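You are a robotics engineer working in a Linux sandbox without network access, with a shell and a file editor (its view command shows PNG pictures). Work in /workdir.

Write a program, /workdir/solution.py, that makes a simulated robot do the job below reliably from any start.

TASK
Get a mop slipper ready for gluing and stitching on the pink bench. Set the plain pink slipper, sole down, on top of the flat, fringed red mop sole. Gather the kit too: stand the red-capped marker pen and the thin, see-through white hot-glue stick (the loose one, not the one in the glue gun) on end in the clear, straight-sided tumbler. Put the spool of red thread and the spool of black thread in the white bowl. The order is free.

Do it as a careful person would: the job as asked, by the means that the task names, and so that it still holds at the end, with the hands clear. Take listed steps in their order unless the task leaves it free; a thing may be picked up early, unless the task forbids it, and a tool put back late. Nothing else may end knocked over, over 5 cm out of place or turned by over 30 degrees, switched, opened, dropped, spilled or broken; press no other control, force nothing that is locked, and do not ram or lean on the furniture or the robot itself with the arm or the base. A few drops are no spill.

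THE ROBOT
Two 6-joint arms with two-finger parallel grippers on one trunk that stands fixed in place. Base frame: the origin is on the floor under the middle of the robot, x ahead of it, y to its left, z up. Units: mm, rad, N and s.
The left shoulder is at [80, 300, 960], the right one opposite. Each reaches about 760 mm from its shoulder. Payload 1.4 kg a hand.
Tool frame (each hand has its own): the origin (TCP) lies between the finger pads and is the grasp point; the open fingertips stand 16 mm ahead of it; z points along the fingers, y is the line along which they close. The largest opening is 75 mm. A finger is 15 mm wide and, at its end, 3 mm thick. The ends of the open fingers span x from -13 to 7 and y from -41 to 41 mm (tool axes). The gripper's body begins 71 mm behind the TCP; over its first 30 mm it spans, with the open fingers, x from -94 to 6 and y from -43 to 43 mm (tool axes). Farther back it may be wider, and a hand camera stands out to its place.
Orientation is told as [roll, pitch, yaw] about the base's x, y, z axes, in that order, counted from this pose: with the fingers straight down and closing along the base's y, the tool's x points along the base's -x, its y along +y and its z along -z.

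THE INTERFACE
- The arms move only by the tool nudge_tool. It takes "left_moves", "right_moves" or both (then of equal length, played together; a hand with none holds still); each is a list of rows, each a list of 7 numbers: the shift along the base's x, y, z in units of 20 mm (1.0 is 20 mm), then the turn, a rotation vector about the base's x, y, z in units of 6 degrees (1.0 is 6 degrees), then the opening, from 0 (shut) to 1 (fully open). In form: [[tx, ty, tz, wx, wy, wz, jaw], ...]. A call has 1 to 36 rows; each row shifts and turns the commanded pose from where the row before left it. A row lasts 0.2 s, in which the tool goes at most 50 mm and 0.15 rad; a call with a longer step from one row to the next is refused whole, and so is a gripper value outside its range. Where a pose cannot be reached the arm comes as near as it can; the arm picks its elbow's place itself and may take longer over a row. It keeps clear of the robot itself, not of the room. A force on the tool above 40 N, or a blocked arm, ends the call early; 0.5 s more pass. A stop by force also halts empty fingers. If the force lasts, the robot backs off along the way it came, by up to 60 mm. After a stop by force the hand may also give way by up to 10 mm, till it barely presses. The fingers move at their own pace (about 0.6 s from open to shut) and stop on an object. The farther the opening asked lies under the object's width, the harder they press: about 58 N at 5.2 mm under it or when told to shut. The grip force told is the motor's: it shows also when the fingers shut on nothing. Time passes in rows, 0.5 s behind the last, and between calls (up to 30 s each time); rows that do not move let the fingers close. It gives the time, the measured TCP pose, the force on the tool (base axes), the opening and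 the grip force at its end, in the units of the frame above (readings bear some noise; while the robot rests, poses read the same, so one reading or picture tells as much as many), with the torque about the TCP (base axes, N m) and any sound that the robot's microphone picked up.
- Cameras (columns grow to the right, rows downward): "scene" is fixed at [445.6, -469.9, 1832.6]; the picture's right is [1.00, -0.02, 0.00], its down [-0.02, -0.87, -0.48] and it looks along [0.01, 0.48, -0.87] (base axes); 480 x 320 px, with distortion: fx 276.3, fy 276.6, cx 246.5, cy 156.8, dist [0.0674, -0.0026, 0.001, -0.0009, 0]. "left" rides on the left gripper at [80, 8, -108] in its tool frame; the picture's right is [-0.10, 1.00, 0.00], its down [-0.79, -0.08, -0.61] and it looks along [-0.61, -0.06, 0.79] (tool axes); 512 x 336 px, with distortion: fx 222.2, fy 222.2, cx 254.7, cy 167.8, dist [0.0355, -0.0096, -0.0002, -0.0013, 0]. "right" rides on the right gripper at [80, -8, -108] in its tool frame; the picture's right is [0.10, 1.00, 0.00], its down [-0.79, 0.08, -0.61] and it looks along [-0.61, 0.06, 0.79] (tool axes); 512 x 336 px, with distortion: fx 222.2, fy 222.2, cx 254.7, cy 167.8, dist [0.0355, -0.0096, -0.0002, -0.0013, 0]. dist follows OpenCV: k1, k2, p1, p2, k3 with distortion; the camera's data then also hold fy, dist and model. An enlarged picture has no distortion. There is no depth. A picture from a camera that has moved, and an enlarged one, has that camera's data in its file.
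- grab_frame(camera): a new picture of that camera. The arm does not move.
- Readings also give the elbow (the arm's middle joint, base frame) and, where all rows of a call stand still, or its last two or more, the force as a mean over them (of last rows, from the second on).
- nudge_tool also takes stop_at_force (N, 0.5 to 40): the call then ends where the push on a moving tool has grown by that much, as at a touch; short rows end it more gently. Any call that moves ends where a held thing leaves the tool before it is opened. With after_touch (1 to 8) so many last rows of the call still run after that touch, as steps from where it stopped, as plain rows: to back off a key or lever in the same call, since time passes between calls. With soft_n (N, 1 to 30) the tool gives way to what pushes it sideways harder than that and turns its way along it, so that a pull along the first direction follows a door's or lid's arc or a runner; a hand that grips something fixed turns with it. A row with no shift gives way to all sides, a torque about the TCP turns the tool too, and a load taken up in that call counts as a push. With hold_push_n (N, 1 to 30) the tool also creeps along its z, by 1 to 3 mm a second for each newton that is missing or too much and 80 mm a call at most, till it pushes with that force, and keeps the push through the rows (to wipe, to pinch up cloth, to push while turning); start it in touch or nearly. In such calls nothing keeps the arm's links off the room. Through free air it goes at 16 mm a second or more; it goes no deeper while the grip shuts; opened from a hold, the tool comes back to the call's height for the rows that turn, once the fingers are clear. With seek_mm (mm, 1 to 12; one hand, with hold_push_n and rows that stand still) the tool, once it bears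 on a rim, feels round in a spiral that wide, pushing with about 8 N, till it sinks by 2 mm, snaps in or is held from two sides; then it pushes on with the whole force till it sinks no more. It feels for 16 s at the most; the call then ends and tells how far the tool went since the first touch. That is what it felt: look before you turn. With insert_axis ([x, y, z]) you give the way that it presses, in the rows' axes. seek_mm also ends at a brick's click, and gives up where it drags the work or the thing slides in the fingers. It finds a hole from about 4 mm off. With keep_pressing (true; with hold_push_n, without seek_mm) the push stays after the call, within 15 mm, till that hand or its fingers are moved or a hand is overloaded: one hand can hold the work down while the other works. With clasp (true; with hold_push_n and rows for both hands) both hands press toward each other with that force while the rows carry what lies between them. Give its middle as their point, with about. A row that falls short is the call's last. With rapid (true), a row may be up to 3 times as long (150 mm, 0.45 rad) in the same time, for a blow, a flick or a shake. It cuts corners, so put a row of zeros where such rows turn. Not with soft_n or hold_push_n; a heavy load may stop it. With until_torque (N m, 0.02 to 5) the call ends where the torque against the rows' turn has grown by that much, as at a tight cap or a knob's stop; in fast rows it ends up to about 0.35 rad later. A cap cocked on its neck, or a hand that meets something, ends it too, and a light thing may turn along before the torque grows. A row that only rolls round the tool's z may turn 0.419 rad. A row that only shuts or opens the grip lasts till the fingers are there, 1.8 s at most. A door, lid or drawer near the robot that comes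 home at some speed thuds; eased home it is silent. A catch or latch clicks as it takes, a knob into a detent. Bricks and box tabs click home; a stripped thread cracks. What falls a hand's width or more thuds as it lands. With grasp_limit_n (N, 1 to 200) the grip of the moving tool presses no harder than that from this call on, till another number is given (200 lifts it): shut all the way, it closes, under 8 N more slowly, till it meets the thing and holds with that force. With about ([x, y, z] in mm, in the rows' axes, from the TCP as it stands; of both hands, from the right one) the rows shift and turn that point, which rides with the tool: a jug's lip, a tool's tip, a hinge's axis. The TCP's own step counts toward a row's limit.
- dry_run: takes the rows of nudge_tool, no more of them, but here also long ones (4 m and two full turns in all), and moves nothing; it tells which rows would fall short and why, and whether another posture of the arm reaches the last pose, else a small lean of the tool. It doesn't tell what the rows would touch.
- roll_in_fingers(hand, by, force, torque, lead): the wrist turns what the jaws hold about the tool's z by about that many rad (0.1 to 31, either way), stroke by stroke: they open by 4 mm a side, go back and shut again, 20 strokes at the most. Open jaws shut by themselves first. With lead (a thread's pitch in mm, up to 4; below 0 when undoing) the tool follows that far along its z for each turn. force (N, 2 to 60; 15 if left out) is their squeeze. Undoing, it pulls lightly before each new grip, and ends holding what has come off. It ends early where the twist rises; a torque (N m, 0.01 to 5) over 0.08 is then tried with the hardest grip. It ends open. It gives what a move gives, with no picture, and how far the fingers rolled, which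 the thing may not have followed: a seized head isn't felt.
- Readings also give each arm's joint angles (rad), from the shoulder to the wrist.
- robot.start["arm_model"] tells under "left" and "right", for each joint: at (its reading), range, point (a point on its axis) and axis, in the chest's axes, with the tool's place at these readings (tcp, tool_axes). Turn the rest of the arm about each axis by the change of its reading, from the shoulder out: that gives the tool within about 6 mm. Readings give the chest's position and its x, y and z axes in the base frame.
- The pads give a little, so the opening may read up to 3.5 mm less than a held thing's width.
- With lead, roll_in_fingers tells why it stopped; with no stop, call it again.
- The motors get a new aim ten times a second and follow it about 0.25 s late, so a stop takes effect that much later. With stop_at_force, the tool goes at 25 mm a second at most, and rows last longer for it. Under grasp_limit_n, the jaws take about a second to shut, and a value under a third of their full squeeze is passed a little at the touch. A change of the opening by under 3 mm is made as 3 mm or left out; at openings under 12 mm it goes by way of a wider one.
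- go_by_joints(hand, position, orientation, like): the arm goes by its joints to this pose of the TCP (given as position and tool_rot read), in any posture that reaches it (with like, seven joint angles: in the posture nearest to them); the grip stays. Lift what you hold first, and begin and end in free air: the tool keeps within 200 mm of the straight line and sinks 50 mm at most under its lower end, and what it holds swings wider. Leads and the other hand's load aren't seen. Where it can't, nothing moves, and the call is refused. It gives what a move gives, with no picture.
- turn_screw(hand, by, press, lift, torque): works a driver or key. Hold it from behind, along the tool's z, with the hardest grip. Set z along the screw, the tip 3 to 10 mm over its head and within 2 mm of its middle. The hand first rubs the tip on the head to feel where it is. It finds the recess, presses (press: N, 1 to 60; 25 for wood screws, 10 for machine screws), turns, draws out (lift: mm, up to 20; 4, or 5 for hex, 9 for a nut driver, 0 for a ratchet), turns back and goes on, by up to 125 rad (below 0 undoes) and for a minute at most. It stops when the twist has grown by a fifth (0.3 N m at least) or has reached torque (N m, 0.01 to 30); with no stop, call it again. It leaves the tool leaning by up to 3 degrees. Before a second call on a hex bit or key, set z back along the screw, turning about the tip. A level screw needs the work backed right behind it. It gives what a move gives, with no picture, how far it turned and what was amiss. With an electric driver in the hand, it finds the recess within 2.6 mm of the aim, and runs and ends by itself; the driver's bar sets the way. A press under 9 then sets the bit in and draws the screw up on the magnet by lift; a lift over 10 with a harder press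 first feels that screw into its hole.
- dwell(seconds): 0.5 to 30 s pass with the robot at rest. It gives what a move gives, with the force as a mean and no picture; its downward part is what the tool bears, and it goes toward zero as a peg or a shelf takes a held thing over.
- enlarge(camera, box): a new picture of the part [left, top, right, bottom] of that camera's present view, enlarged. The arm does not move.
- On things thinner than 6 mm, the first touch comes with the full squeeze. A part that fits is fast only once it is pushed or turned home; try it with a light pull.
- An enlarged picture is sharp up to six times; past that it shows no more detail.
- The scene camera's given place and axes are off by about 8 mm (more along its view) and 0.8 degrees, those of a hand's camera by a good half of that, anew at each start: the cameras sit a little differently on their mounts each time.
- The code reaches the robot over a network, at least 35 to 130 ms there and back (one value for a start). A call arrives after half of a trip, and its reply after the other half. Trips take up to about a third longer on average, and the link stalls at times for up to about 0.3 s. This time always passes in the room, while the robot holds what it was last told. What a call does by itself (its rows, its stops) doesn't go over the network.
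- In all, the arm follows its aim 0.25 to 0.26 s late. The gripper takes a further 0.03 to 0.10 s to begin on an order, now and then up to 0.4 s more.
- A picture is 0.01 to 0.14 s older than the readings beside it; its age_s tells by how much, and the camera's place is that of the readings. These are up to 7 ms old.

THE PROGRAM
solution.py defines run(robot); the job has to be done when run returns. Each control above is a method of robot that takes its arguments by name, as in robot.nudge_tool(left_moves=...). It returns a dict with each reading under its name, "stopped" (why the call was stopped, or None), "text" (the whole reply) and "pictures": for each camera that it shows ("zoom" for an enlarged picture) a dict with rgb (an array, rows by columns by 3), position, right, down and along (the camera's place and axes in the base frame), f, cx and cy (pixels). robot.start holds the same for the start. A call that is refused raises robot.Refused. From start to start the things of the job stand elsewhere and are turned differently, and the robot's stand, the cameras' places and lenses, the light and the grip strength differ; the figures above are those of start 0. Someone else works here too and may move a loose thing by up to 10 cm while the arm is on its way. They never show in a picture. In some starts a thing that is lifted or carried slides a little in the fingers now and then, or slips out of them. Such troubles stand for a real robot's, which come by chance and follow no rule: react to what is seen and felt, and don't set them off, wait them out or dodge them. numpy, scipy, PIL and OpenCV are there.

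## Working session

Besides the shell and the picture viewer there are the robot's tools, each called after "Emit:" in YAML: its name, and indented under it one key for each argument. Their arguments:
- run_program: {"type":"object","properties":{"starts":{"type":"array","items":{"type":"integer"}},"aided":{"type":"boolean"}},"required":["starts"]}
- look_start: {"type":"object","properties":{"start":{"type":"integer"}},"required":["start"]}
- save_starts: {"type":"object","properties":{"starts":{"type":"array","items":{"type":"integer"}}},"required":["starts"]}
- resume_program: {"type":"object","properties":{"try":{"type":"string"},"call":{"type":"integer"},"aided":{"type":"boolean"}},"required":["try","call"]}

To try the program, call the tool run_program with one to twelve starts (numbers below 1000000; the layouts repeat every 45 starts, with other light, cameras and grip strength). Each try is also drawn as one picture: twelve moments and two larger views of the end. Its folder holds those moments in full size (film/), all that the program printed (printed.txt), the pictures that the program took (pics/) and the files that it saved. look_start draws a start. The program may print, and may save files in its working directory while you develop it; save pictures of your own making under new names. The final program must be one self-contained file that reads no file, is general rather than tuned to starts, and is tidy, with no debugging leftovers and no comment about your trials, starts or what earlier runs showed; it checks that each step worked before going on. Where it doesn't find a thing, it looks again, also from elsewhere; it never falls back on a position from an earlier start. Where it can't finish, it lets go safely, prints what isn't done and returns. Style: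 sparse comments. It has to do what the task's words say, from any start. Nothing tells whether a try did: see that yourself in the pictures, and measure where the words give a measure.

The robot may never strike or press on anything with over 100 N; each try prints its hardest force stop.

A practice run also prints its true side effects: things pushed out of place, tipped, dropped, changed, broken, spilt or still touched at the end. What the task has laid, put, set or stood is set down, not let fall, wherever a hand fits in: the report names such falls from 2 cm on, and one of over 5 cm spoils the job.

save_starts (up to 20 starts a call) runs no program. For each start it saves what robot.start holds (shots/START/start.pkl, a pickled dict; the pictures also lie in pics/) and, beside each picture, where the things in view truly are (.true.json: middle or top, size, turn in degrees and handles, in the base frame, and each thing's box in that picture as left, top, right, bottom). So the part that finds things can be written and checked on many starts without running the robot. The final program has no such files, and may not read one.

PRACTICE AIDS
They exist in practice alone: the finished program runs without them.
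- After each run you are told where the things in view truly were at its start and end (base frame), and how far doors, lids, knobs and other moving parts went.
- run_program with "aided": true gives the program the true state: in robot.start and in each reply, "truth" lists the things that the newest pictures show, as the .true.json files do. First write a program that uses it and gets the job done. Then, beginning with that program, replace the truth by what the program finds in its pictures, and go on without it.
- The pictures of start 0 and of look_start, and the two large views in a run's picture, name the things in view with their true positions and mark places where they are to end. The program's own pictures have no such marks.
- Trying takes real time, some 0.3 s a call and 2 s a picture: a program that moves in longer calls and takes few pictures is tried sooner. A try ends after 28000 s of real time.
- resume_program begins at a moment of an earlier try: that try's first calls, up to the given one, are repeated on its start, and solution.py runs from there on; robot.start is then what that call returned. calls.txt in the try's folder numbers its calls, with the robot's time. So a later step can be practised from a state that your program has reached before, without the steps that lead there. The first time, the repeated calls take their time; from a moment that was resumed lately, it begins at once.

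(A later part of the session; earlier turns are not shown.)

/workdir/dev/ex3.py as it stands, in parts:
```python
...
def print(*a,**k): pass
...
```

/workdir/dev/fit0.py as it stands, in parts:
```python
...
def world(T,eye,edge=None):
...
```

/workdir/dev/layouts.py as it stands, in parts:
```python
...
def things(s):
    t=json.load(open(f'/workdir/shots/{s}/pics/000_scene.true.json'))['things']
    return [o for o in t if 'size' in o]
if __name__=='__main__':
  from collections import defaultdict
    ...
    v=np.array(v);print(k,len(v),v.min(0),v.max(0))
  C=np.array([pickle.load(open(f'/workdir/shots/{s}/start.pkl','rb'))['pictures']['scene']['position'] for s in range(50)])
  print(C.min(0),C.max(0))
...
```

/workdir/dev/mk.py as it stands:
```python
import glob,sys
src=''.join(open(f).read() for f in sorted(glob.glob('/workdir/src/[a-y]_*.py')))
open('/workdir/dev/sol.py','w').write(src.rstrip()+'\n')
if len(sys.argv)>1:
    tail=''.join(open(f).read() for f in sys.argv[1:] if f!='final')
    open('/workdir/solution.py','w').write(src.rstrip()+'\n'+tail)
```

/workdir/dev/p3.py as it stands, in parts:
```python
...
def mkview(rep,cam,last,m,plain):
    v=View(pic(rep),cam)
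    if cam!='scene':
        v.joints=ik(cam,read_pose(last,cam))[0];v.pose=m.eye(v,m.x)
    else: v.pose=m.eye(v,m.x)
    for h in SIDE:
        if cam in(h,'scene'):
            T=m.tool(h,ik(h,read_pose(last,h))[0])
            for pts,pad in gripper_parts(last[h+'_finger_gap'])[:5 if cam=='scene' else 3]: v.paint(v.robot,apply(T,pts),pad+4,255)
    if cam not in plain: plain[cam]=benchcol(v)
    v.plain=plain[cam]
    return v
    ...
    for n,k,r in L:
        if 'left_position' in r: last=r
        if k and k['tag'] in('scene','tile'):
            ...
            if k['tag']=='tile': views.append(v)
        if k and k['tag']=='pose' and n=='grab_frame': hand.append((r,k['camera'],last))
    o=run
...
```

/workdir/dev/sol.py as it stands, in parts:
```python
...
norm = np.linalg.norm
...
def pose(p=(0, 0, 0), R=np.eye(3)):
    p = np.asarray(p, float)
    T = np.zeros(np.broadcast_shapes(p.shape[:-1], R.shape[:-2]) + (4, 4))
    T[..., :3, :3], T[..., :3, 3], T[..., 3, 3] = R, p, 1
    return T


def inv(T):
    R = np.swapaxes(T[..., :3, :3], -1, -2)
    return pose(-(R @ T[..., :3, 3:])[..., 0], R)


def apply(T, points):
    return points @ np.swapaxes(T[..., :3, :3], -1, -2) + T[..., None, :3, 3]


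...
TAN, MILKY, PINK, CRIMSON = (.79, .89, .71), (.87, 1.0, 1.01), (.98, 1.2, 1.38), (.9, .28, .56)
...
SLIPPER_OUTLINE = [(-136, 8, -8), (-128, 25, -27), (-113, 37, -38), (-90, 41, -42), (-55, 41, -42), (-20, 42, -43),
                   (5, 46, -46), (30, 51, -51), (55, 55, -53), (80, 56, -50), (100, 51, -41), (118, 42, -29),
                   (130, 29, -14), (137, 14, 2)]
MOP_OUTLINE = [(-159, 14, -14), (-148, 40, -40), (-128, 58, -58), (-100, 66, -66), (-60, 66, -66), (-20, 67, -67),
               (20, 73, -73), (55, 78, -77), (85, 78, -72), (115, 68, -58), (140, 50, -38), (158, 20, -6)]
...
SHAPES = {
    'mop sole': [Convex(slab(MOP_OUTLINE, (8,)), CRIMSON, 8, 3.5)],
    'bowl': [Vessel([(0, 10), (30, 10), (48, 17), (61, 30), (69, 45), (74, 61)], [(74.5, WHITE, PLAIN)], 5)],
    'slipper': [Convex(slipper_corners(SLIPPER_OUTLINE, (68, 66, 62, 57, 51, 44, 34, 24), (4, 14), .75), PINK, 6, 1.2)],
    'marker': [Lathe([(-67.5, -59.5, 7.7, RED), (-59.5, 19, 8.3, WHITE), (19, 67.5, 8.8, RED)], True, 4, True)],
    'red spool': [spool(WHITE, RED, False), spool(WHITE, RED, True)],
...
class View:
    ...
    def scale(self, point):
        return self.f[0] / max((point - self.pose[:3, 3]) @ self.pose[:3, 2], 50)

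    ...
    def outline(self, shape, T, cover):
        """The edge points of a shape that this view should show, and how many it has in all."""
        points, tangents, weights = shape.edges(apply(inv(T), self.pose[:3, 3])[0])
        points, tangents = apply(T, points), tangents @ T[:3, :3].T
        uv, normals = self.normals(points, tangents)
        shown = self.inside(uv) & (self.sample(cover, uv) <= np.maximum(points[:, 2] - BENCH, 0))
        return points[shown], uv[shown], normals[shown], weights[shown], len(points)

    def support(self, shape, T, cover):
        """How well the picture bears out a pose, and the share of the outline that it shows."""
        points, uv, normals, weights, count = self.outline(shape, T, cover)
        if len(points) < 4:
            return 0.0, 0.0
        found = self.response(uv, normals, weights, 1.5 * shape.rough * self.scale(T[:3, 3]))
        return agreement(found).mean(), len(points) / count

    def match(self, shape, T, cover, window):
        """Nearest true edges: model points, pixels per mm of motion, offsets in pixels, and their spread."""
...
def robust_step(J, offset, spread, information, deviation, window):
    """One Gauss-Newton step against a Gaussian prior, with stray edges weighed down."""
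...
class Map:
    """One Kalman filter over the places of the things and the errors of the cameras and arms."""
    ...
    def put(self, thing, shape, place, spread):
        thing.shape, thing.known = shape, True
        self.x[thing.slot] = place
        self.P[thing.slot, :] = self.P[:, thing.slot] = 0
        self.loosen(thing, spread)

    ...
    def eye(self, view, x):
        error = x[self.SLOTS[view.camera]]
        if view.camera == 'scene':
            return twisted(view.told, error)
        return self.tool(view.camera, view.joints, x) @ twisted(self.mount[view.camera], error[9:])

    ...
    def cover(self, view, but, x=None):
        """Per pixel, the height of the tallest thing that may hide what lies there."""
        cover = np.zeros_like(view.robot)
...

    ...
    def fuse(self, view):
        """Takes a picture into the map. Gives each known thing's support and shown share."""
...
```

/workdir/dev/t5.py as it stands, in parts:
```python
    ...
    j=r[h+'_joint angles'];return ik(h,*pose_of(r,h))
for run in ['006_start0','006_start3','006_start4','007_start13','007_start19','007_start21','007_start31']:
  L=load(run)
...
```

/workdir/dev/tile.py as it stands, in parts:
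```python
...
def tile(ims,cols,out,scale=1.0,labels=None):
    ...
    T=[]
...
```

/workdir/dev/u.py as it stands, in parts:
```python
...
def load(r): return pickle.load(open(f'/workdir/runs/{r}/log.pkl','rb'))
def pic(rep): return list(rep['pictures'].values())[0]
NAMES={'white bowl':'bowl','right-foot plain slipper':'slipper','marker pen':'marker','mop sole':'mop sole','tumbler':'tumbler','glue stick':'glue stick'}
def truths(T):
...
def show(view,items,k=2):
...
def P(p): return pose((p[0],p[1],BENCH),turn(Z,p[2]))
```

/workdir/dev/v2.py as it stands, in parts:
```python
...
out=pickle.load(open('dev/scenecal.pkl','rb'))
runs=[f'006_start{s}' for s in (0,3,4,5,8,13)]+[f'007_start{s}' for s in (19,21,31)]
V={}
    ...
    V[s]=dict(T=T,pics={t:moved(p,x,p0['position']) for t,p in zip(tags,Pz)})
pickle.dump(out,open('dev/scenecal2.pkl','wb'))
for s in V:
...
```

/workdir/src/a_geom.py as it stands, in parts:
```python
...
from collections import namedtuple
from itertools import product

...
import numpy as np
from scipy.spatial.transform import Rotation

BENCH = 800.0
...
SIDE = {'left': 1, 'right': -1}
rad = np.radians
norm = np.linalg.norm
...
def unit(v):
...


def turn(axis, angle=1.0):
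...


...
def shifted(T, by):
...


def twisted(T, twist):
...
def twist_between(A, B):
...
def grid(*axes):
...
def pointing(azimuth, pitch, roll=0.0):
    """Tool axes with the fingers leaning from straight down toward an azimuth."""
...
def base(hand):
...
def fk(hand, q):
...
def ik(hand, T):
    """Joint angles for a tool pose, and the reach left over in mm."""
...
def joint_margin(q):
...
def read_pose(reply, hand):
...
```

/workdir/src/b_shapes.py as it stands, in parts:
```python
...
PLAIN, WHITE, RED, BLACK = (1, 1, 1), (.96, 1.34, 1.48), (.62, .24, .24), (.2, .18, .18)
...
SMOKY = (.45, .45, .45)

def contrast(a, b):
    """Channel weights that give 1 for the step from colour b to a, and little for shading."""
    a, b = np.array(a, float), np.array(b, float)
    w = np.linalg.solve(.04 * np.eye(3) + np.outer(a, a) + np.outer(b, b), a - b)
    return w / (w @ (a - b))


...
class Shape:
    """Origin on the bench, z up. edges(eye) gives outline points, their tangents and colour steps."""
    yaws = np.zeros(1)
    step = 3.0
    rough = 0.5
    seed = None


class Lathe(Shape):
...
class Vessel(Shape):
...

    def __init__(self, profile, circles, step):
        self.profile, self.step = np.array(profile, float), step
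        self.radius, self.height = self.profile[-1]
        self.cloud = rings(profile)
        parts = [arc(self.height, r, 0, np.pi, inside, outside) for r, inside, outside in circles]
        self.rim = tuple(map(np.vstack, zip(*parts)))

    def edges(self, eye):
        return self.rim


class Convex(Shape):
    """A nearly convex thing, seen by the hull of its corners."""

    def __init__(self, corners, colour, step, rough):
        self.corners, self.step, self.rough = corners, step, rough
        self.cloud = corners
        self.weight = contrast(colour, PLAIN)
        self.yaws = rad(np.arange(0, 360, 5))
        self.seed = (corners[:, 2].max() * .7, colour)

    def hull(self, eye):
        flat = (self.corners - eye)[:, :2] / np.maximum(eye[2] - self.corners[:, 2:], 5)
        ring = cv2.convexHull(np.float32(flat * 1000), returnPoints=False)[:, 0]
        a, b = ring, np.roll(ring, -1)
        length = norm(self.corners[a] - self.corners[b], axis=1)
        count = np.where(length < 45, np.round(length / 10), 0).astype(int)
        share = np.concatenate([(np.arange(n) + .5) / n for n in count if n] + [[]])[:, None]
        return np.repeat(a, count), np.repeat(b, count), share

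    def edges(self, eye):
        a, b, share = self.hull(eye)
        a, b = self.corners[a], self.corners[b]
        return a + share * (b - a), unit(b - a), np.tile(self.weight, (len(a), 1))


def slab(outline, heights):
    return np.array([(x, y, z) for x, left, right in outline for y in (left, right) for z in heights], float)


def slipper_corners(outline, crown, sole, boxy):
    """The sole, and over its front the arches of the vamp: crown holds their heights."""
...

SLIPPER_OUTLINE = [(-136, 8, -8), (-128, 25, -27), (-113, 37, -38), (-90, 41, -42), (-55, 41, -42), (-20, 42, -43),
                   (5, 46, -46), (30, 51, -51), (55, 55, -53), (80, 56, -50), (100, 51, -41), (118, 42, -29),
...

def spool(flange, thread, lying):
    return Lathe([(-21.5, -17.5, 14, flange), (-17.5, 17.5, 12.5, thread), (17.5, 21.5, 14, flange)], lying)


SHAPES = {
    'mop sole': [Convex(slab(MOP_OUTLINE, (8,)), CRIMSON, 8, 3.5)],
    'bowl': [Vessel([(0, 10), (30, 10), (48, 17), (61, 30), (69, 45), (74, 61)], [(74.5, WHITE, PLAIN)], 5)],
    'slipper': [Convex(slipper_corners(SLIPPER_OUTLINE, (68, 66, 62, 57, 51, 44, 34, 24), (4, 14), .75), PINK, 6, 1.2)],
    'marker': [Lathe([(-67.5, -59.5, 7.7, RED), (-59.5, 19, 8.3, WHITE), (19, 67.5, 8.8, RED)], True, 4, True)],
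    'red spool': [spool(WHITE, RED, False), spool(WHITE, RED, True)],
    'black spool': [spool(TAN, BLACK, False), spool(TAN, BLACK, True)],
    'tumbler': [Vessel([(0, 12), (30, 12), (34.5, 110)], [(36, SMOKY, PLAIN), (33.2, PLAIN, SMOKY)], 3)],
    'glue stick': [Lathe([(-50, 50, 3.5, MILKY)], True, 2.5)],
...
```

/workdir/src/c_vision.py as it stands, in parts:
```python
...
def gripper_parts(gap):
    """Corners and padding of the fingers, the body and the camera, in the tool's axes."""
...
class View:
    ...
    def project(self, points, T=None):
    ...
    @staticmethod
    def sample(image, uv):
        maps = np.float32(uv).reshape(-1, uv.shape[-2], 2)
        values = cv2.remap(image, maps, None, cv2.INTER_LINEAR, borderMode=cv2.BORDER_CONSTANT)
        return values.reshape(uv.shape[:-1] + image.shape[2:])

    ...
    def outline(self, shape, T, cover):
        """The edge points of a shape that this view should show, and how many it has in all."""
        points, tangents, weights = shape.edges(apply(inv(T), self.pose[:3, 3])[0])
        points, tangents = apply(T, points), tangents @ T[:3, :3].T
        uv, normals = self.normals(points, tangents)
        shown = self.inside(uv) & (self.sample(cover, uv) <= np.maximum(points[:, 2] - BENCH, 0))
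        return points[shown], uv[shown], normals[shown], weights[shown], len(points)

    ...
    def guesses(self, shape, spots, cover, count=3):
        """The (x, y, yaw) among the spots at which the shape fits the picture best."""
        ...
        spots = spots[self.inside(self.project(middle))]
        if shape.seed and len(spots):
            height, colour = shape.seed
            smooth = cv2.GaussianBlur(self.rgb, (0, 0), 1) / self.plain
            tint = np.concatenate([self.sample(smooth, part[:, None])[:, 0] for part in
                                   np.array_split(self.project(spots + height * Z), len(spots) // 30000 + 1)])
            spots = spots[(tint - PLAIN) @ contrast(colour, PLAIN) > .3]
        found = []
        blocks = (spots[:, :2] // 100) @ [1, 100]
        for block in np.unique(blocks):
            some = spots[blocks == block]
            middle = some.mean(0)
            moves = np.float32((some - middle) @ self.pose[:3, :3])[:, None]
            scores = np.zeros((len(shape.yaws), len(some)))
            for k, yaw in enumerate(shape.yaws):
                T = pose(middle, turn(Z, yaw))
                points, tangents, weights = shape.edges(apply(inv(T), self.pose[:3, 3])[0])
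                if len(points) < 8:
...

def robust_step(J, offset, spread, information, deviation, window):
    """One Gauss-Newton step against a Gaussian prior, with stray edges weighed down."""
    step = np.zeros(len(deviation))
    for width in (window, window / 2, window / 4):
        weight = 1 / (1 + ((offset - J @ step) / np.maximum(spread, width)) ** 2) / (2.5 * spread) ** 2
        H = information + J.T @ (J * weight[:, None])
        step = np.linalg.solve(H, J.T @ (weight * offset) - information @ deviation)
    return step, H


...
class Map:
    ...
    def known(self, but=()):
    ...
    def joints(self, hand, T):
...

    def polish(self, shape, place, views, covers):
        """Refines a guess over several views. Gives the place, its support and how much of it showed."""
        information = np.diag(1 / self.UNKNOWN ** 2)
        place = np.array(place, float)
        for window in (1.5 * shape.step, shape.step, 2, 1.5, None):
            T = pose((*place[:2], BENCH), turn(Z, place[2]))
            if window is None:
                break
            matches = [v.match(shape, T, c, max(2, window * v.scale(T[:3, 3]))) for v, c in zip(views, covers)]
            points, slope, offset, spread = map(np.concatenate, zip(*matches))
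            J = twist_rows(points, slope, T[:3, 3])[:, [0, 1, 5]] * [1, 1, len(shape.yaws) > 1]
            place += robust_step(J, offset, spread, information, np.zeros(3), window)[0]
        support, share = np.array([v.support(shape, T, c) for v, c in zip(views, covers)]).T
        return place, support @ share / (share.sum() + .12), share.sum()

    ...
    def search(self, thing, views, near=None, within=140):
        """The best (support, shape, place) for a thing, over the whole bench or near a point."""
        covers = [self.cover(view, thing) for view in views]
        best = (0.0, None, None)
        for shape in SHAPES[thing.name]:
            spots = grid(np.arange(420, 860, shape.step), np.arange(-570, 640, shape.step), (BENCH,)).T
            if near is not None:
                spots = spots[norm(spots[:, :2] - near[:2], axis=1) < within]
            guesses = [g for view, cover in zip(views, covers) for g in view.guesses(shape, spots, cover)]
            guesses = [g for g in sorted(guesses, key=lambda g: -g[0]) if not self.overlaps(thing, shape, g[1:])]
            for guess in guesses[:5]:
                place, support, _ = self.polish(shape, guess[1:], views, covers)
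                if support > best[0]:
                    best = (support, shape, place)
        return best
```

View /workdir/dev/a.png

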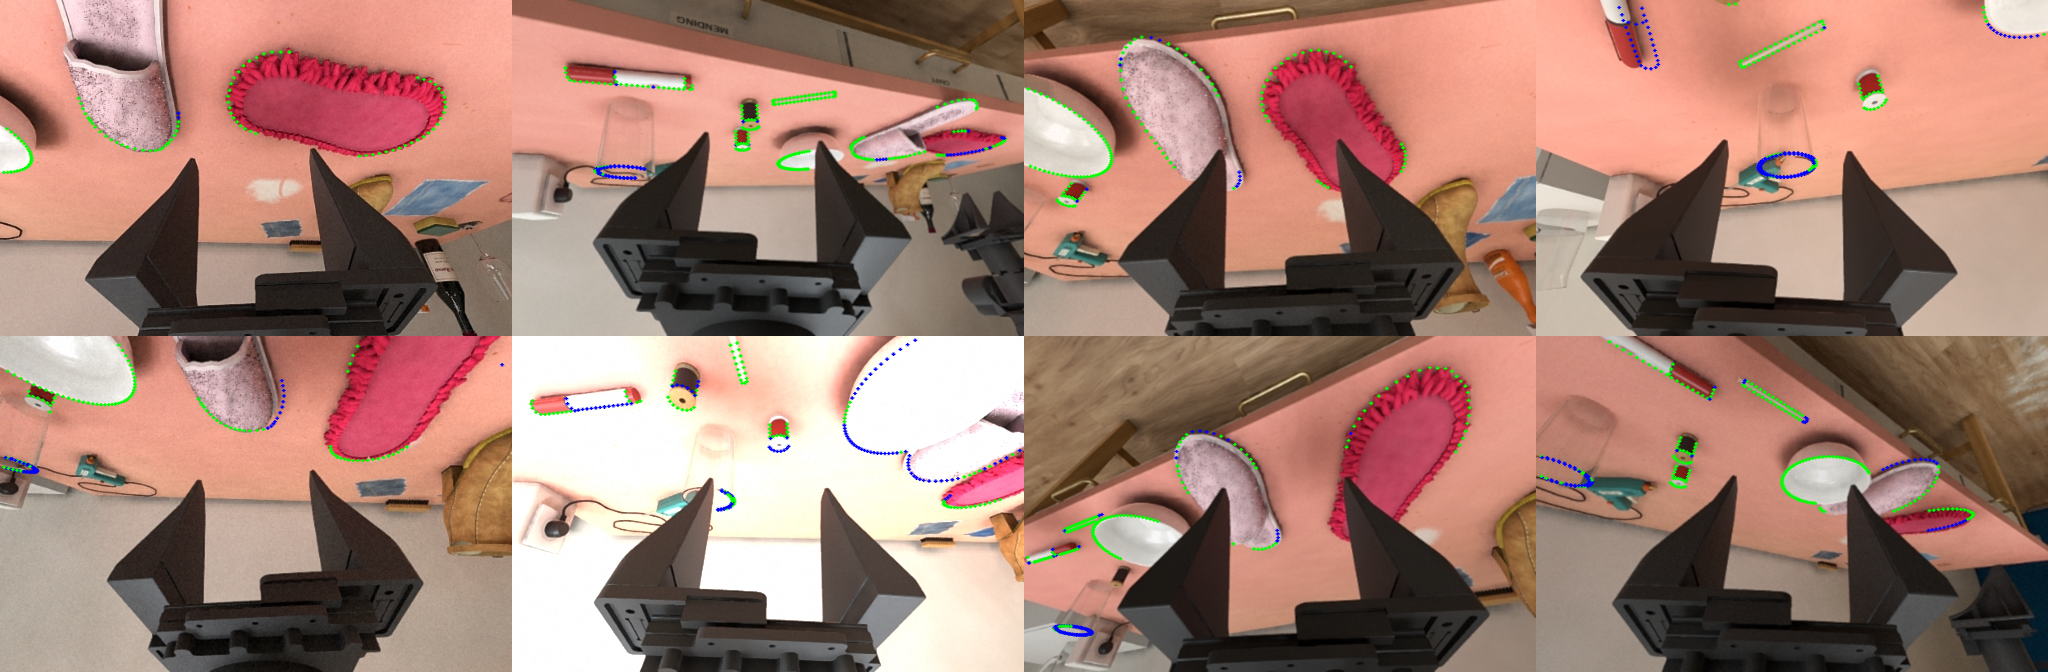

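```bash
cd /workdir && cat > dev/p4.py <<'E'
from p3 import *
sc=pickle.load(open('dev/scenecal2.pkl','rb'))
OUT=[]
for run in [f'006_start{s}' for s in (0,3,4,5,8,13)]+[f'007_start{s}' for s in (4,13,19,21,31)]:
    L=load(run);tr=truths(L[0][2]['truth']);m=Map(L[0][2]);plain={};views=[]
    m.x[:6]=sc[int(run.split('start')[1])]
    for n,k,r in L:
        if 'left_position' in r: last=r
        if k and k.get('camera')=='scene':
            v=mkview(r,'scene',last,m,plain)
            if k['tag']!='scene': views.append(v)
        if k and k['tag']=='pose' and n=='grab_frame': views.append((r,k['camera'],last))
    a=sum(v.support(SHAPES['red spool'][0],P(tr['spool0']),v.robot)[0]-v.support(SHAPES['red spool'][0],P(tr['spool1']),v.robot)[0] for v in views[:4])>0
    tr['red spool'],tr['black spool']=(tr['spool0'],tr['spool1'])[::1 if a else -1]
    for rep in range(2):
      for i,v in enumerate(views):
        for n,t in m.things.items(): m.put(t,SHAPES[n][0],tr[n],3 if n in('slipper','mop sole') else .4)
        if type(v)==tuple: v=views[i]=mkview(*v,m,plain)
        seen=m.fuse(v);v.slopes={}
        if rep and sum(s>.6 and sh>.3 for s,sh in seen.values())>=3:
            for n,t in m.things.items(): m.x[t.slot]=tr[n]
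            v.rgb=np.uint8(v.rgb)
            OUT.append((run,v,dict(tr)))
    print(run,len(OUT))
pickle.dump(OUT,open('dev/fused.pkl','wb'))
E
python3 dev/p4.py
cat > dev/p5.py <<'E'
from u import *
D=pickle.load(open('dev/fused.pkl','rb'))
m=Map(load('006_start0')[0][2])
name=sys.argv[1]
if name=='slipper':
    x0=np.r_[np.ravel(SLIPPER_OUTLINE),68,66,62,57,51,44,34,24,4,14,75.];n=len(SLIPPER_OUTLINE)*3
    mk=lambda x:Convex(slipper_corners(x[:n].reshape(-1,3),x[n:-3],x[-3:-1],x[-1]/100),PINK,6,.8)
    sd=np.full(len(x0),3.);sd[0:n:3]=.01;sd[[0,3,n-3,n-6]]=2;sd[-1]=15
else:
    x0=np.r_[np.ravel(MOP_OUTLINE),8.];n=len(x0)-1
    mk=lambda x:Convex(slab(x[:n].reshape(-1,3),x[n:]),CRIMSON,8,3.)
    sd=np.full(len(x0),6.);sd[0:n:3]=.01;sd[[0,3,n-3,n-6]]=4
S=[]
for run,v,tr in D:
    for k,t in m.things.items(): m.put(t,SHAPES[k][0],tr[k],1)
    if v.outline(SHAPES[name][0],P(tr[name]),v.robot)[0].shape[0]>12 and norm(v.pose[:2,3]-tr[name][:2])/(v.pose[2,3]-800)<1.6: S.append((run,v,P(tr[name]),m.cover(v,m.things[name])))
print(len(S));x=x0.copy()
for it,w in enumerate((5,4,3,2.5,2,2)):
    sh=mk(x);dC=np.stack([(mk(x+.01*e).corners-sh.corners)/.01 for e in np.eye(len(x))],-1);rows=[];sup=[]
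    for run,v,T,cov in S:
        v.rgb=np.float32(v.rgb)
        pts,slope,off,spread=v.match(sh,T,cov,max(2,w*v.scale(T[:3,3])));sup.append(v.support(sh,T,cov)[0]);v.slopes={};v.rgb=np.uint8(v.rgb)
        if len(pts)<3: continue
        a,b,share=sh.hull(apply(inv(T),v.pose[:3,3])[0]);allp=sh.corners[a]+share*(sh.corners[b]-sh.corners[a])
        i=norm(apply(inv(T),pts)[:,None]-allp,axis=2).argmin(1)
        dP=dC[a[i]]*(1-share[i])[...,None]+dC[b[i]]*share[i][...,None]
        rows.append((np.einsum('kc,kcp->kp',slope@T[:3,:3],dP),off,spread*1.5))
    J,off,sp=map(np.concatenate,zip(*rows))
    x=x+robust_step(J,off,sp,np.diag(1/sd**2),x-x0,w)[0];print(it,np.mean(sup),np.median(np.abs(off/sp*1.5)))
print([tuple(int(round(a)) for a in r) for r in x[:n].reshape(-1,3)],x[n:].round(1))
E
python3 dev/p5.py slipper;python3 dev/p5.py 'mop sole'
```

```text
006_start0 27
006_start3 51
006_start4 79
006_start5 105
006_start8 133
006_start13 157
007_start4 208
007_start13 259
007_start19 313
007_start21 365
007_start31 416
159
0 0.7708493 1.6061510144513236
1 0.9312081509416208 0.6927556709859386
2 0.9473423 0.6542564937649296
3 0.9482807040964283 0.6369349960255922
4 0.9520638 0.6221466419861129
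5 0.961207 0.6202853867316425
[(-137, 8, -10), (-128, 27, -31), (-113, 38, -41), (-90, 43, -45), (-55, 41, -42), (-20, 45, -43), (5, 48, -46), (30, 53, -51), (55, 56, -55), (80, 57, -52), (100, 54, -42), (118, 44, -31), (131, 30, -15), (138, 14, 3)] [71.6 68.2 62.3 55.8 48.  46.7 36.8 22.7 10.6 15.  94.7]
83
0 0.9127075 0.7445463048863424
1 0.9731749 0.48018517243638414
2 0.9750505 0.46536921645584073
3 0.97518307 0.462854839861537
4 0.9751614 0.4627106047194346
5 0.975225 0.46066874096867316
[(-159, 14, -14), (-147, 40, -40), (-128, 56, -57), (-100, 68, -63), (-60, 66, -66), (-20, 67, -67), (20, 73, -73), (55, 77, -77), (85, 77, -76), (115, 67, -63), (143, 46, -44), (160, 22, -9)] [9.7]
```

```bash
cd /workdir && python3 - <<'E'
s=open('src/b_shapes.py').read()
a=s.index("SLIPPER_OUTLINE = ");b=s.index("def spool(")
s=s[:a]+'''# Outlines as (x, left edge, right edge), the toe toward +x.
SLIPPER_OUTLINE = [(-137, 8, -10), (-128, 27, -31), (-113, 38, -41), (-90, 43, -44), (-55, 42, -43), (-20, 44, -43),
                   (5, 48, -46), (30, 53, -51), (55, 56, -55), (80, 57, -52), (100, 54, -42), (118, 44, -31),
                   (131, 30, -15), (138, 14, 3)]
MOP_OUTLINE = [(-159, 14, -14), (-147, 40, -40), (-128, 56, -57), (-100, 66, -63), (-60, 63, -62), (-20, 63, -63),
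               (20, 71, -71), (55, 77, -77), (85, 77, -76), (115, 67, -63), (143, 46, -44), (160, 22, -9)]
SLIPPER = slipper_corners(SLIPPER_OUTLINE, (71, 68, 62, 56, 50, 45, 37, 23), (10.5, 15), .95)
MOP_TOP = 14.0


'''+s[b:]
s=s.replace("Convex(slipper_corners(SLIPPER_OUTLINE, (68, 66, 62, 57, 51, 44, 34, 24), (4, 14), .75), PINK, 6, 1.2)]","Convex(SLIPPER, PINK, 6, 1.0), Convex(SLIPPER, PINK, 6, 1.0, rest=MOP_TOP)]")
s=s.replace("Convex(slab(MOP_OUTLINE, (8,)), CRIMSON, 8, 3.5)","Flat(slab(MOP_OUTLINE, (10,)), CRIMSON, 8, 3.0)")
a=s.index("class Convex(");b=s.index("def slab(")
s=s[:a]+'''class Convex(Shape):
    """A nearly convex thing, seen by the hull of its corners."""
    yaws = rad(np.arange(0, 360, 6))

    def __init__(self, corners, colour, step, rough, rest=0.0):
        self.step, self.rough, self.rest = step, rough, rest
        self.cloud = corners + rest * Z
        self.weight = contrast(colour, PLAIN)
        self.seed = (rest + corners[:, 2].max() * .7, colour)

    def ring(self, eye):
        flat = (self.cloud - eye)[:, :2] / np.maximum(eye[2] - self.cloud[:, 2:], 5)
        return self.cloud[cv2.convexHull(np.float32(flat * 1000), returnPoints=False)[:, 0]]

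    def edges(self, eye):
        start = self.ring(eye)
        side = np.roll(start, -1, 0) - start
        length = norm(side, axis=1)
        count = np.where(length < 45, np.round(length / 10), 0).astype(int)
        k = np.repeat(np.arange(len(start)), count)
        share = (np.arange(len(k)) - (np.cumsum(count) - count)[k] + .5) / count[k]
        return start[k] + share[:, None] * side[k], unit(side[k]), np.tile(self.weight, (len(k), 1))


class Flat(Convex):
    def ring(self, eye):
        return np.vstack([self.cloud[1::2], self.cloud[-2::-2]])


'''+s[b:]
s=s.replace("def contrast(a, b):","@lru_cache(None)\ndef contrast(a, b):")
s=s.replace("""    seed = None

""","""    rest = 0.0
    seed = None
    lying = False

""",1)
s=s.replace("def __init__(self, profile, circles, step):\n        self.profile, self.step = np.array(profile, float), step","def __init__(self, profile, circles, step, steepness):\n        self.profile, self.step, self.steepness = np.array(profile, float), step, steepness")
s=s.replace("        return self.rim\n","        steep = eye[2] - self.height > self.steepness * norm(eye[:2])\n        return self.rim if steep else tuple(part[:0] for part in self.rim)\n")
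s=s.replace("[(74.5, WHITE, PLAIN)], 5)","[(74.5, WHITE, PLAIN)], 5, .25)").replace("(33.2, PLAIN, SMOKY)], 3)","(33.2, PLAIN, SMOKY)], 3, .6)")
open('src/b_shapes.py','w').write(s)
s=open('src/a_geom.py').read()
s=s.replace("from itertools import product","from functools import lru_cache\nfrom itertools import product")
open('src/a_geom.py','w').write(s)
s=open('src/c_vision.py').read()
s=s.replace("        blocks = (spots[:, :2] // 100) @ [1, 100]\n","        blocks = (spots[:, :2] // (.25 * (self.pose[2, 3] - BENCH) + 30)) @ [1, 100]\n")
s=s.replace("""        points, tangents = apply(T, points), tangents @ T[:3, :3].T
        uv, normals""","""        points, tangents = apply(T, points), tangents @ T[:3, :3].T
        uv, normals""")
s=s.replace("""    def sample(image, uv):
""","""    def sample(image, uv):
        if not uv.size:
            return np.zeros(uv.shape[:-1] + image.shape[2:], image.dtype)
""")
s=s.replace("""            for guess in guesses[:5]:
                place, support, _ = self.polish(shape, guess[1:], views, covers)
""","""            guesses = [g[1:] for g in guesses[:4]]
            if isinstance(shape, Convex):
                guesses += [g + np.pi * Z for g in guesses[:1]]
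            for guess in guesses:
                place, support, _ = self.polish(shape, guess, views, covers)
""")
s=s.replace("""    def polish(self""",'''    def fuse_fingertips(self, views, gap):
        """Fixes a hand camera's place on its mount by where the open fingertips show."""
        view = views[0]
        slots = np.arange(len(self.x))[self.SLOTS[view.camera]][9:]
        tips = np.array([(5.3, side * (gap / 2 + 1.75), 14.5) for side in (-1, 1)])

        def expected(twist):
            return view.project(tips, twisted(self.mount[view.camera], twist)).ravel()

        bright = np.max([v.rgb.max(2) for v in views], 0)
        now = expected(self.x[slots])
        miss = np.concatenate([fingertip(bright, uv) for uv in now.reshape(2, 2)]) - now
        H = np.zeros((4, len(self.x)))
        H[:, slots] = np.array([(expected(self.x[slots] + 1e-4 * e) - now) / 1e-4 for e in np.eye(6)]).T
        S = np.linalg.inv(H @ self.P @ H.T + .6 ** 2 * np.eye(4))
        if miss @ S @ miss < 25:
            gain = self.P @ H.T @ S
            self.x, self.P = self.x + gain @ miss, self.P - gain @ H @ self.P
        return miss @ S @ miss < 25

    def polish(self''')
s=s.replace("def robust_step(",'''def fingertip(bright, near):
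    """The pixel at the top of the dark finger in a window round the expected one."""
    corner = np.int32(near) - 26
    window = cv2.resize(bright[corner[1]:corner[1] + 70, corner[0]:corner[0] + 52], None, fx=4, fy=4,
                        interpolation=cv2.INTER_CUBIC)
    level = np.percentile(window, [5, 60]) @ [.7, .3]
    for _ in range(2):
        dark = cv2.morphologyEx(np.uint8(window < level), cv2.MORPH_OPEN, np.ones((5, 5)))
        count, labels, stats, _ = cv2.connectedComponentsWithStats(dark)
        if count < 2:
            return near + 100
        rows, columns = np.nonzero(labels == 1 + stats[1:, cv2.CC_STAT_AREA].argmax())
        top = rows.min()
        middle = int(columns[rows < top + 10].mean())
        behind = window[max(0, top - 14):max(1, top - 6), max(0, middle - 10):middle + 10]
        level = (np.median(behind) + np.median(window[rows, columns][rows < top + 50])) / 2
    return corner + (np.c_[columns, rows][rows < top + 12].mean(0) + .5) / 4 - .5


def robust_step(''')
open('src/c_vision.py','w').write(s)
E
cat > src/d_arm.py <<'E'
# ---------------------------------------------------------------- moving

class Setback(Exception):
    """A step did not go as planned."""


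class Arm:
    """Moves the fingers to true poses, allowing for the joints' friction and play."""
    FRICTION = rad([.19, .52, .42, .36, .3, .28])
    PLAY = rad([.14, .05, .05, .05, .05, .05])
    WIDEST = 75.0

    def __init__(self, robot, hand, world):
        self.robot, self.hand, self.world = robot, hand, world
        self.reading = self.aim = self.q = ik(hand, read_pose(robot.start, hand))[0]
        self.gap = robot.start[hand + '_finger_gap']
        self.jaw = self.WIDEST
        self.held = self.grip = None    # the thing in the fingers, and its pose in the tool's axes

    @property
    def tool(self):
        return self.world.tool(self.hand, self.q)

    def send(self, rows, **options):
        for part in np.array_split(rows, -(-len(rows) // 36)):
            moves = np.c_[part, np.full(len(part), self.jaw / self.WIDEST)].tolist()
            reply = self.robot.nudge_tool(**{self.hand + '_moves': moves}, **options)
            self.reading = ik(self.hand, read_pose(reply, self.hand))[0]
            self.q = np.clip(self.q, self.reading - self.PLAY, self.reading + self.PLAY)
            self.gap = reply[self.hand + '_finger_gap']
            if reply['stopped']:
                self.aim = self.reading
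                raise Setback(reply['stopped'])

    def follow(self, path, touching=False):
        """Plays a list of joint vectors, one a row."""
        lead, last, aims = self.aim - self.reading, self.q, [self.aim]
        full = self.FRICTION + self.PLAY
        lead = lead + self.reading - self.q
        for q in path:
            lead = np.clip(lead + 4 * (q - last), np.minimum(lead, -full), np.maximum(lead, full))
            aims.append(q + lead)
            last = q
        poses = fk(self.hand, np.array(aims))
        steps = np.array([twist_between(a, b) for a, b in zip(poses, poses[1:])] + [np.zeros(6)])
        splits = np.ceil(np.maximum(norm(steps[:, :3], axis=1) / 48, norm(steps[:, 3:], axis=1) / .145) + 1e-9)
        self.aim = aims[-1]
        self.send(np.repeat(steps / splits[:, None], splits.astype(int), 0) / np.repeat([20, rad(6)], 3))
        if not touching:
            self.aim = np.clip(self.aim, self.reading - 1.8 * self.FRICTION, self.reading + 1.8 * self.FRICTION)

    @staticmethod
    def timing(A, B, pace):
        twist = twist_between(A, B)
        rows = int(1.5 * max(norm(twist[:3]), 330 * norm(twist[3:])) / pace) + 1
        t = np.arange(1, rows + 1)[:, None] / rows
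        return t * t * (3 - 2 * t), twist

    def line(self, A, B, pace):
        share, twist = self.timing(A, B, pace)
        return self.world.joints(self.hand, twisted(A, share * twist))[0]

    def swing(self, A, B, pace):
        a, b = self.world.joints(self.hand, np.array([A, B]))[0]
        return a + self.timing(A, B, pace)[0] * (b - a)

    def go(self, T, pace=14, within=None, touching=False):
        """Goes straight to a pose; with `within`, corrects until the fingers are that near."""
        self.follow(self.line(self.tool, T, pace), touching)
        for _ in range(4 if within else 0):
            if norm(self.tool[:3, 3] - T[:3, 3]) < within:
                break
            self.follow(self.line(self.tool, T, pace), touching)

    def set_jaw(self, gap, **options):
        self.jaw = min(gap, self.WIDEST)
        self.send(np.zeros((2, 6)), **options)


# ---------------------------------------------------------------- planning

Move = namedtuple('Move', 'cost pose entry gap')


def gripper_distance(points, gap):
    x, y, z = points[..., 0], np.abs(points[..., 1]), points[..., 2]
    back, out = 16 - z, y - gap / 2
    finger = np.maximum.reduce([-back, back - 88, x - 7, .83 * (-7 - .66 * back - x), -out, .95 * (out - 3 - .31 * back)])
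    body = np.maximum.reduce([x - 8, -94 - x, y - 48, z + 58, -101 - z])
    wrist = np.sqrt((x + 43) ** 2 + y * y + (z - np.clip(z, -260, -100)) ** 2) - 38
    off_rod = np.maximum(y - 6, 0) ** 2 + (z + 110) ** 2
    rod = np.sqrt((x - np.clip(x, 0, 80)) ** 2 + off_rod) - 7
    camera = np.sqrt((x - 80) ** 2 + off_rod) - 20
    return np.minimum.reduce([finger, body, wrist, rod, camera])


def gripper_floor(poses, gap):
    """Height above the bench of the gripper's lowest point, the fingertips apart."""
    return np.min([apply(poses, points[points[:, 2] < 0])[..., 2].min(-1) - padding
                   for points, padding in gripper_parts(gap)], 0) - BENCH


def clearance(poses, gap, obstacles):
    clear = gripper_floor(poses, gap) + 3
    if len(poses) and len(obstacles):
        middle = poses[:, :3, 3].mean(0)
        near = np.float32(obstacles[norm(obstacles - middle, axis=1) < 230 + np.ptp(poses[:, :3, 3], axis=0).max()])
        for k in range(0, len(poses) if len(near) else 0, 100):
            local = apply(np.float32(inv(poses[k:k + 100])), near)
            clear[k:k + 100] = np.minimum(clear[k:k + 100], gripper_distance(local, gap).min(1))
    return clear


def shortfall(value, wanted, scale, least):
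    """A cost that grows as a margin falls under what is wanted, and is infinite under the least."""
    return np.where(value < least, np.inf, (np.maximum(wanted - value, 0) / scale) ** 2)


def aligned(a, b):
    """The shortest turns that take the unit vector a to the unit vectors b."""
    axis = np.cross(a, b)
    return turn(unit(axis + 1e-9 * X), np.arctan2(norm(axis, axis=-1), b @ a))


def about(poses, point, R):
    return pose(point + (R @ (poses[..., :3, 3] - point)[..., None])[..., 0], R @ poses[..., :3, :3])


class Planner:
    def __init__(self, world):
        self.world = world
        self.stowed = {}    # clouds of the things that are already put away
        self.least = 3.0

    def obstacles(self, but=()):
        clouds = [apply(self.world.place(t), t.shape.cloud) for t in self.world.known(but)]
        return np.vstack(clouds + list(self.stowed.values()) + [np.zeros((0, 3))])

    def bearing(self, hand, point):
        return np.arctan2(*(point - base(hand))[1::-1])

    def strain(self, hand, poses):
        q, spare = self.world.joints(hand, poses)
        return shortfall(spare, 14, 9, .3) + shortfall(joint_margin(q), .15, .1, .015)

    def raised(self, hand, T, height):
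        """The pose above T, leant outward as far as the arm needs to get there."""
        T = shifted(T, height * Z)
        lean = rad(np.arange(0, 70, 2))
        poses = about(T, T[:3, 3], turn(turn(Z, self.bearing(hand, T[:3, 3])) @ -Y, lean))
        return poses[np.argmin(np.minimum(self.strain(hand, poses), 1e3) + 25 * lean)]

    def ranked(self, hand, poses, cost, gaps, obstacles, count, way=Z, lifts=(0, 22, 50)):
        """The cheapest poses that can be reached, and left along `way`, with the gripper clear."""
        cost = cost + self.strain(hand, poses)
        way = np.broadcast_to(way, (len(poses), 3))
        order = np.argsort(cost)[:np.isfinite(cost).sum()]
        moves = []
        for k in np.array_split(order, len(order) // 150 + 1):
            if not len(k) or (len(moves) >= count and moves[count - 1][0] < cost[k[0]]):
                break
            for n, gap in enumerate(gaps):
                clear = np.min([clearance(shifted(poses[k], lift * way[k]), gap, obstacles) for lift in lifts], 0)
                total = cost[k] + 1.2 * n + shortfall(clear, 12, 3.5, self.least)
                moves += [(c, i, gap) for c, i in zip(total, k) if np.isfinite(c)]
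            moves.sort()
        return [Move(c, poses[i], way[i], gap) for c, i, gap in moves[:count]]

    def grasps(self, arm, thing, count, end=0.0):
        """Ways to take a thing, `end` mm along from its middle."""
        shape, place = thing.shape, self.world.place(thing)
        others = self.obstacles([thing])
        if isinstance(shape, Lathe) and not shape.lying:
            swing, pitch, roll, height, depth = grid(rad(np.arange(-120, 121, 12)), rad(np.arange(-12, 70, 4)),
                                                     rad([0, -18, 18]), (28, 36), (6, 13))
            R = pointing(self.bearing(arm.hand, place[:3, 3]) + swing, pitch, roll)
            poses = pose(place[:3, 3] + height[:, None] * Z - depth[:, None] * R[:, :, 2], R)
            cost = .5 * swing ** 2 + (pitch - .35) ** 2 + 35 * roll ** 2 + .3 * (height > 30) + 2.5 * (depth > 10)
            gaps = (62, 46)
        else:
            if isinstance(shape, Convex):
                middle, tips, tilts, gaps = shape.rest + 40, shape.rest + 34, (0, -5, 5), (75,)
                end = -14
            else:
                middle, tips = shape.radius, max(0, .45 * (shape.radius - 4))
                tilts = np.array([0, -.5, .5, -1, 1]) * min(1.7 * shape.radius, 14)
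                gaps = 2 * shape.radius + np.array([28, 15])
            flip, pitch, tilt = grid((0, np.pi), rad(np.arange(-36, 62, 4)), rad(tilts))
            R = turn(X, tilt) @ pointing(flip, pitch)
            anchor = np.c_[7 * np.clip(pitch / rad(30), -1, 1), 0 * pitch, 16 + 0 * pitch]
            height = tips + 7 * np.abs(np.sin(pitch)) - anchor[:, 0] * np.sin(pitch) + 8 * np.abs(tilt)
            point = np.c_[end + 0 * pitch, (middle - height) * np.tan(tilt), height]
            poses = place @ pose(point - (R @ anchor[..., None])[..., 0], R)
            cost = 1.5 * pitch ** 2 + 1.5 * (tilt / np.max(rad(tilts))) ** 2
        turned = norm(Rotation.from_matrix(poses[:, :3, :3] @ arm.tool[:3, :3].T).as_rotvec(), axis=1)
        close = norm(arm.tool[:3, 3] - place[:3, 3]) < 190
        cost = cost + close * np.minimum(6 * turned, 1.2)
        if isinstance(shape, Convex):
            own = apply(place, shape.cloud)
            cost = cost + shortfall(self.body_clearance(poses, own), 12, 3.5, self.least)
        return self.ranked(arm.hand, poses, cost, gaps, others, count)

    @staticmethod
    def body_clearance(poses, cloud):
        return gripper_distance(apply(inv(poses), cloud), 400).min(1)

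    def into_tumbler(self, hand, thing, grip):
        shape, tumbler = thing.shape, self.world.things['tumbler']
        centre, (floor, rim) = self.world.place(tumbler)[:3, 3], tumbler.shape.profile[1:]
        axis = grip[:3, 0]
        middle = apply(grip, shape.radius * Z)[0]
        axis = axis * np.sign(axis @ middle)
        foot = middle + shape.half * axis
        bearing = self.bearing(hand, centre)
        lean, toward, spin = np.c_[grid((0,), (0,), rad(np.arange(0, 360, 12))),
                                   grid(rad([7, 14, 20]), rad(np.arange(0, 360, 45)), rad(np.arange(0, 360, 12)))]
        up = turn(Z, bearing + toward) @ turn(Y, lean) @ Z
        R = aligned(Z, up) @ turn(Z, spin) @ aligned(axis, -Z)
        poses, costs, ways = [], [], []
        # The two pens keep to opposite sides, so that the second does not land on the first.
        side = turn(Z, bearing) @ Y * (1 if thing.name == 'marker' else -1)
        for offset, drop in product((11, 5, 0), (1, 7, 13, 18, 28)):
            run = (rim[1] - floor[1] - drop) * up[:, :2] / up[:, 2:]
            low = offset * side[:2] - run / 2
            room = np.minimum(floor[0] - norm(low, axis=1), rim[0] - 2 - norm(low + run, axis=1)) - shape.radius
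            point = centre + np.c_[low, floor[1] + drop + shape.radius * np.sin(lean)]
            poses.append(pose(point - R @ foot, R))
            costs.append(shortfall(room, 9, 3.5, 2) + 8 * lean ** 2 + (drop / 11) ** 3 + (11 - offset) / 9)
            ways.append(up)
        poses, costs, ways = map(np.concatenate, (poses, costs, ways))
        costs = costs + self.strain(hand, shifted(poses, (rim[1] + 10) * ways))
        return self.ranked(hand, poses, costs, (2 * shape.radius + 13,), self.obstacles([thing]), 1, ways, (0, 30))

    def into_bowl(self, hand, thing, grip):
        bowl = self.world.things['bowl']
        centre = self.world.place(bowl)[:3, 3]
        bearing = self.bearing(hand, centre)
        swing, pitch, toward, out = grid(rad(np.arange(-90, 91, 18)), rad(np.arange(0, 68, 4)),
                                         rad(np.arange(0, 360, 45)), (15, 20, 28, 38))
        R = pointing(bearing + swing, pitch)
        cloud = apply(grip, thing.shape.cloud[::2])
        body = (cloud - cloud.mean(0)) @ np.swapaxes(R, 1, 2)
        spot = out[:, None] * (turn(Z, bearing + toward) @ X)
        body = body + spot[:, None]
        radius, height = bowl.shape.profile.T
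        spot[:, 2] = 2 + (np.interp(norm(body[..., :2], axis=2), radius, height) - body[..., 2]).max(1)
        poses = pose(centre + spot - R @ cloud.mean(0), R)
        upright = np.abs((R @ grip[:3, :3] @ thing.shape.frame[:3, 2])[:, 2])
        tilt = np.arccos(np.minimum(upright, 1))
        cost = .3 * swing ** 2 + np.minimum(30 * tilt ** 2, 2) + tilt + ((out - 15) / 9) ** 2
        for other in self.stowed.values():
            apart = norm((centre + spot)[:, None, :2] - other[:, :2], axis=2).min(1) - thing.shape.radius
            cost = cost + shortfall(apart, 5, 2.5, -99)
        if not self.stowed:
            cost = cost + .5 * (1 - np.cos(toward))
        return self.ranked(hand, poses, cost, (2 * thing.shape.radius + 10,), self.obstacles([thing]), 1)

    def onto_mop(self, hand, thing, grip):
        mop = self.world.things['mop sole']
        place = self.world.place(mop)
        flip, skew, tilt, pull = grid((0, np.pi), rad([0, -4, 4, -9, 9, -16, 16, -25, 25]), rad(np.arange(0, 15, 2)),
                                      (0, 6, 13, 22))
        facing = turn(Z, self.bearing(hand, place[:3, 3]))
        R = turn(facing @ -Y, tilt) @ place[:3, :3] @ turn(Z, flip + skew)
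        sole = slab(SLIPPER_OUTLINE, (thing.shape.rest,))
        lowest = (R @ sole.T)[:, 2].min(1)
        point = place[:3, 3] - pull[:, None] * (facing @ X) + (MOP_TOP + 1 - lowest)[:, None] * Z
        cost = 4 * (flip > 0) + (skew / rad(5)) ** 2 + (tilt / rad(4)) ** 2 + (pull / 7) ** 2
        return self.ranked(hand, pose(point, R) @ inv(grip), cost, (75,), self.obstacles([thing]), 1)

    def setting(self, hand, thing, grip):
        """The best way to set a held thing in its place, or None."""
        way = {'bowl': self.into_bowl, 'tumbler': self.into_tumbler, 'mop sole': self.onto_mop}[GOALS[thing.name]]
        return next(iter(way(hand, thing, grip)), None)

    def taking(self, arm, thing):
        """The grasp that is best for both taking a thing and setting it in its place, or None."""
        ends = [0.0]
        if GOALS[thing.name] == 'tumbler':
            ends = np.array([-1, 1]) * (thing.shape.half - 1.6 * thing.shape.radius - 1)
        best = None
        for grasp in sorted((g for end in ends for g in self.grasps(arm, thing, 14, end)), key=lambda g: g.cost):
            if best and grasp.cost >= best.cost:
                break
            setting = self.setting(arm.hand, thing, inv(grasp.pose) @ self.world.place(thing))
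            if setting and (not best or grasp.cost + setting.cost < best.cost):
                best = grasp._replace(cost=grasp.cost + setting.cost)
        return best

    def route(self, arm, goal):
        """Joint path to a pose: up, across above everything, and down."""
        obstacles = self.obstacles()
        best = None
        for height in np.arange(0, 220, 20):
            level = min(arm.tool[2, 3], goal[2, 3]) + height
            A, B = (self.raised(arm.hand, T, level - T[2, 3]) if level > T[2, 3] + 5 else T for T in (arm.tool, goal))
            across = arm.swing(A, B, 36)
            poses = self.world.tool(arm.hand, arm.swing(A, B, 20))
            clear = clearance(poses, arm.gap, obstacles)
            if arm.held:
                load = apply(poses @ arm.grip, arm.held.shape.cloud[::2])
                clear = np.minimum(clear, load[..., 2].min(1) - BENCH)
                if len(obstacles):
                    clear = np.minimum(clear, cKDTree(obstacles).query(load, distance_upper_bound=40)[0].min(1) - 4)
            away = np.minimum(*(norm(poses[:, :3, 3] - T[:3, 3], axis=1) for T in (arm.tool, goal)))
            margin = (clear - np.minimum(6 + .3 * away, 20 if arm.held else 28)).min()
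            if best is None or margin > best[0]:
                best = (margin, np.vstack([arm.line(arm.tool, A, 22), across, arm.line(B, goal, 22)]))
            if margin > 0:
                break
        return best[1]


E
python3 - <<'E'
s=open('/workdir/src/a_geom.py').read()
s=s.replace("from scipy.spatial.transform","from scipy.spatial import cKDTree\nfrom scipy.spatial.transform")
s=s.replace("rad = np.radians","GOALS = {'slipper': 'mop sole', 'red spool': 'bowl', 'black spool': 'bowl', 'glue stick': 'tumbler', 'marker': 'tumbler'}\nrad = np.radians")
open('/workdir/src/a_geom.py','w').write(s)
E
python3 dev/mk.py
cat > dev/q1.py <<'E'
from u import *
from layouts import things
class FR:
    def __init__(s,d): s.start=d
def setup(s):
    d=pickle.load(open(f'/workdir/shots/{s}/start.pkl','rb'));m=Map(d);tr=truths(things(s))
    tr['red spool'],tr['black spool']=tr['spool0'],tr['spool1']
    for n,t in m.things.items(): m.put(t,SHAPES[n][0],tr[n],1)
    return m,Planner(m),{h:Arm(FR(d),h,m) for h in SIDE}
def desc(h,m,T):
    q=m.joints(h,T)[0];return 'p%d r%d'%(np.degrees(np.arccos(-T[2,2])),np.degrees(q[5]))
if __name__=='__main__':
  for s in map(int,sys.argv[1:]) if len(sys.argv)>1 else range(45):
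    m,pl,arms=setup(s);o='%2d'%s;t0=time.time()
    for n in GOALS:
        t=m.things[n];h='left' if n=='slipper' else 'right'
        g=pl.taking(arms[h],t)
        if g is None and n!='slipper' and pl.taking(arms['left'],t): h='left';g=pl.taking(arms[h],t)
        if g is None: o+=' | %s NONE(%d)'%(n[:3],len(pl.grasps(arms[h],t,3)));continue
        grip=inv(g.pose)@m.place(t);p=pl.setting(h,t,grip)
        o+=' | %s%s %.0f+%.0f %s>%s'%(n[:2],'L'*(h=='left' and n!='slipper'),g.cost-p.cost,p.cost,desc(h,m,g.pose),desc(h,m,p.pose).split()[0])
        t.known=False
        if 'spool' in n: pl.stowed[n]=apply(p.pose@grip,t.shape.cloud)
    print(o,'%.0fs'%(time.time()-t0),flush=True)
E
python3 dev/q1.py 0 1 2 3 4 5
```

```text
 0 | sl 1+0 p44 r0>p44 | re 0+1 p40 r0>p48 | bl 0+4 p35 r11>p40 | gl 0+3 p11 r75>p66 | ma 1+0 p0 r-86>p90 4s
 1 | sl 1+4 p35 r-18>p35 | re 0+0 p52 r18>p52 | bl 0+0 p31 r0>p31 | gl 2+5 p3 r35>p80 | ma 1+0 p3 r34>p94 3s
 2 | sl 1+4 p44 r-9>p44 | re 0+0 p35 r0>p35 | bl 0+0 p31 r0>p31 | gl 0+3 p15 r91>p68 | ma 0+0 p31 r24>p61 3s
 3 | sl 0+4 p27 r-12>p28 | re 0+0 p44 r0>p44 | bl 1+0 p27 r0>p27 | gl 3+4 p7 r-84>p73 | ma 1+0 p11 r24>p102 3s
 4 | sl 0+4 p27 r-14>p27 | re 7+0 p59 r7>p59 | bl 0+0 p35 r0>p36 | glu NONE(3) | ma 1+1 p35 r-2>p57 2s
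 5 | sl 1+4 p48 r-14>p47 | re 9+2 p59 r-1>p59 | bl 0+1 p27 r-11>p31 | gl 2+24 p36 r20>p106 | ma 1+0 p3 r-9>p94 2s
```

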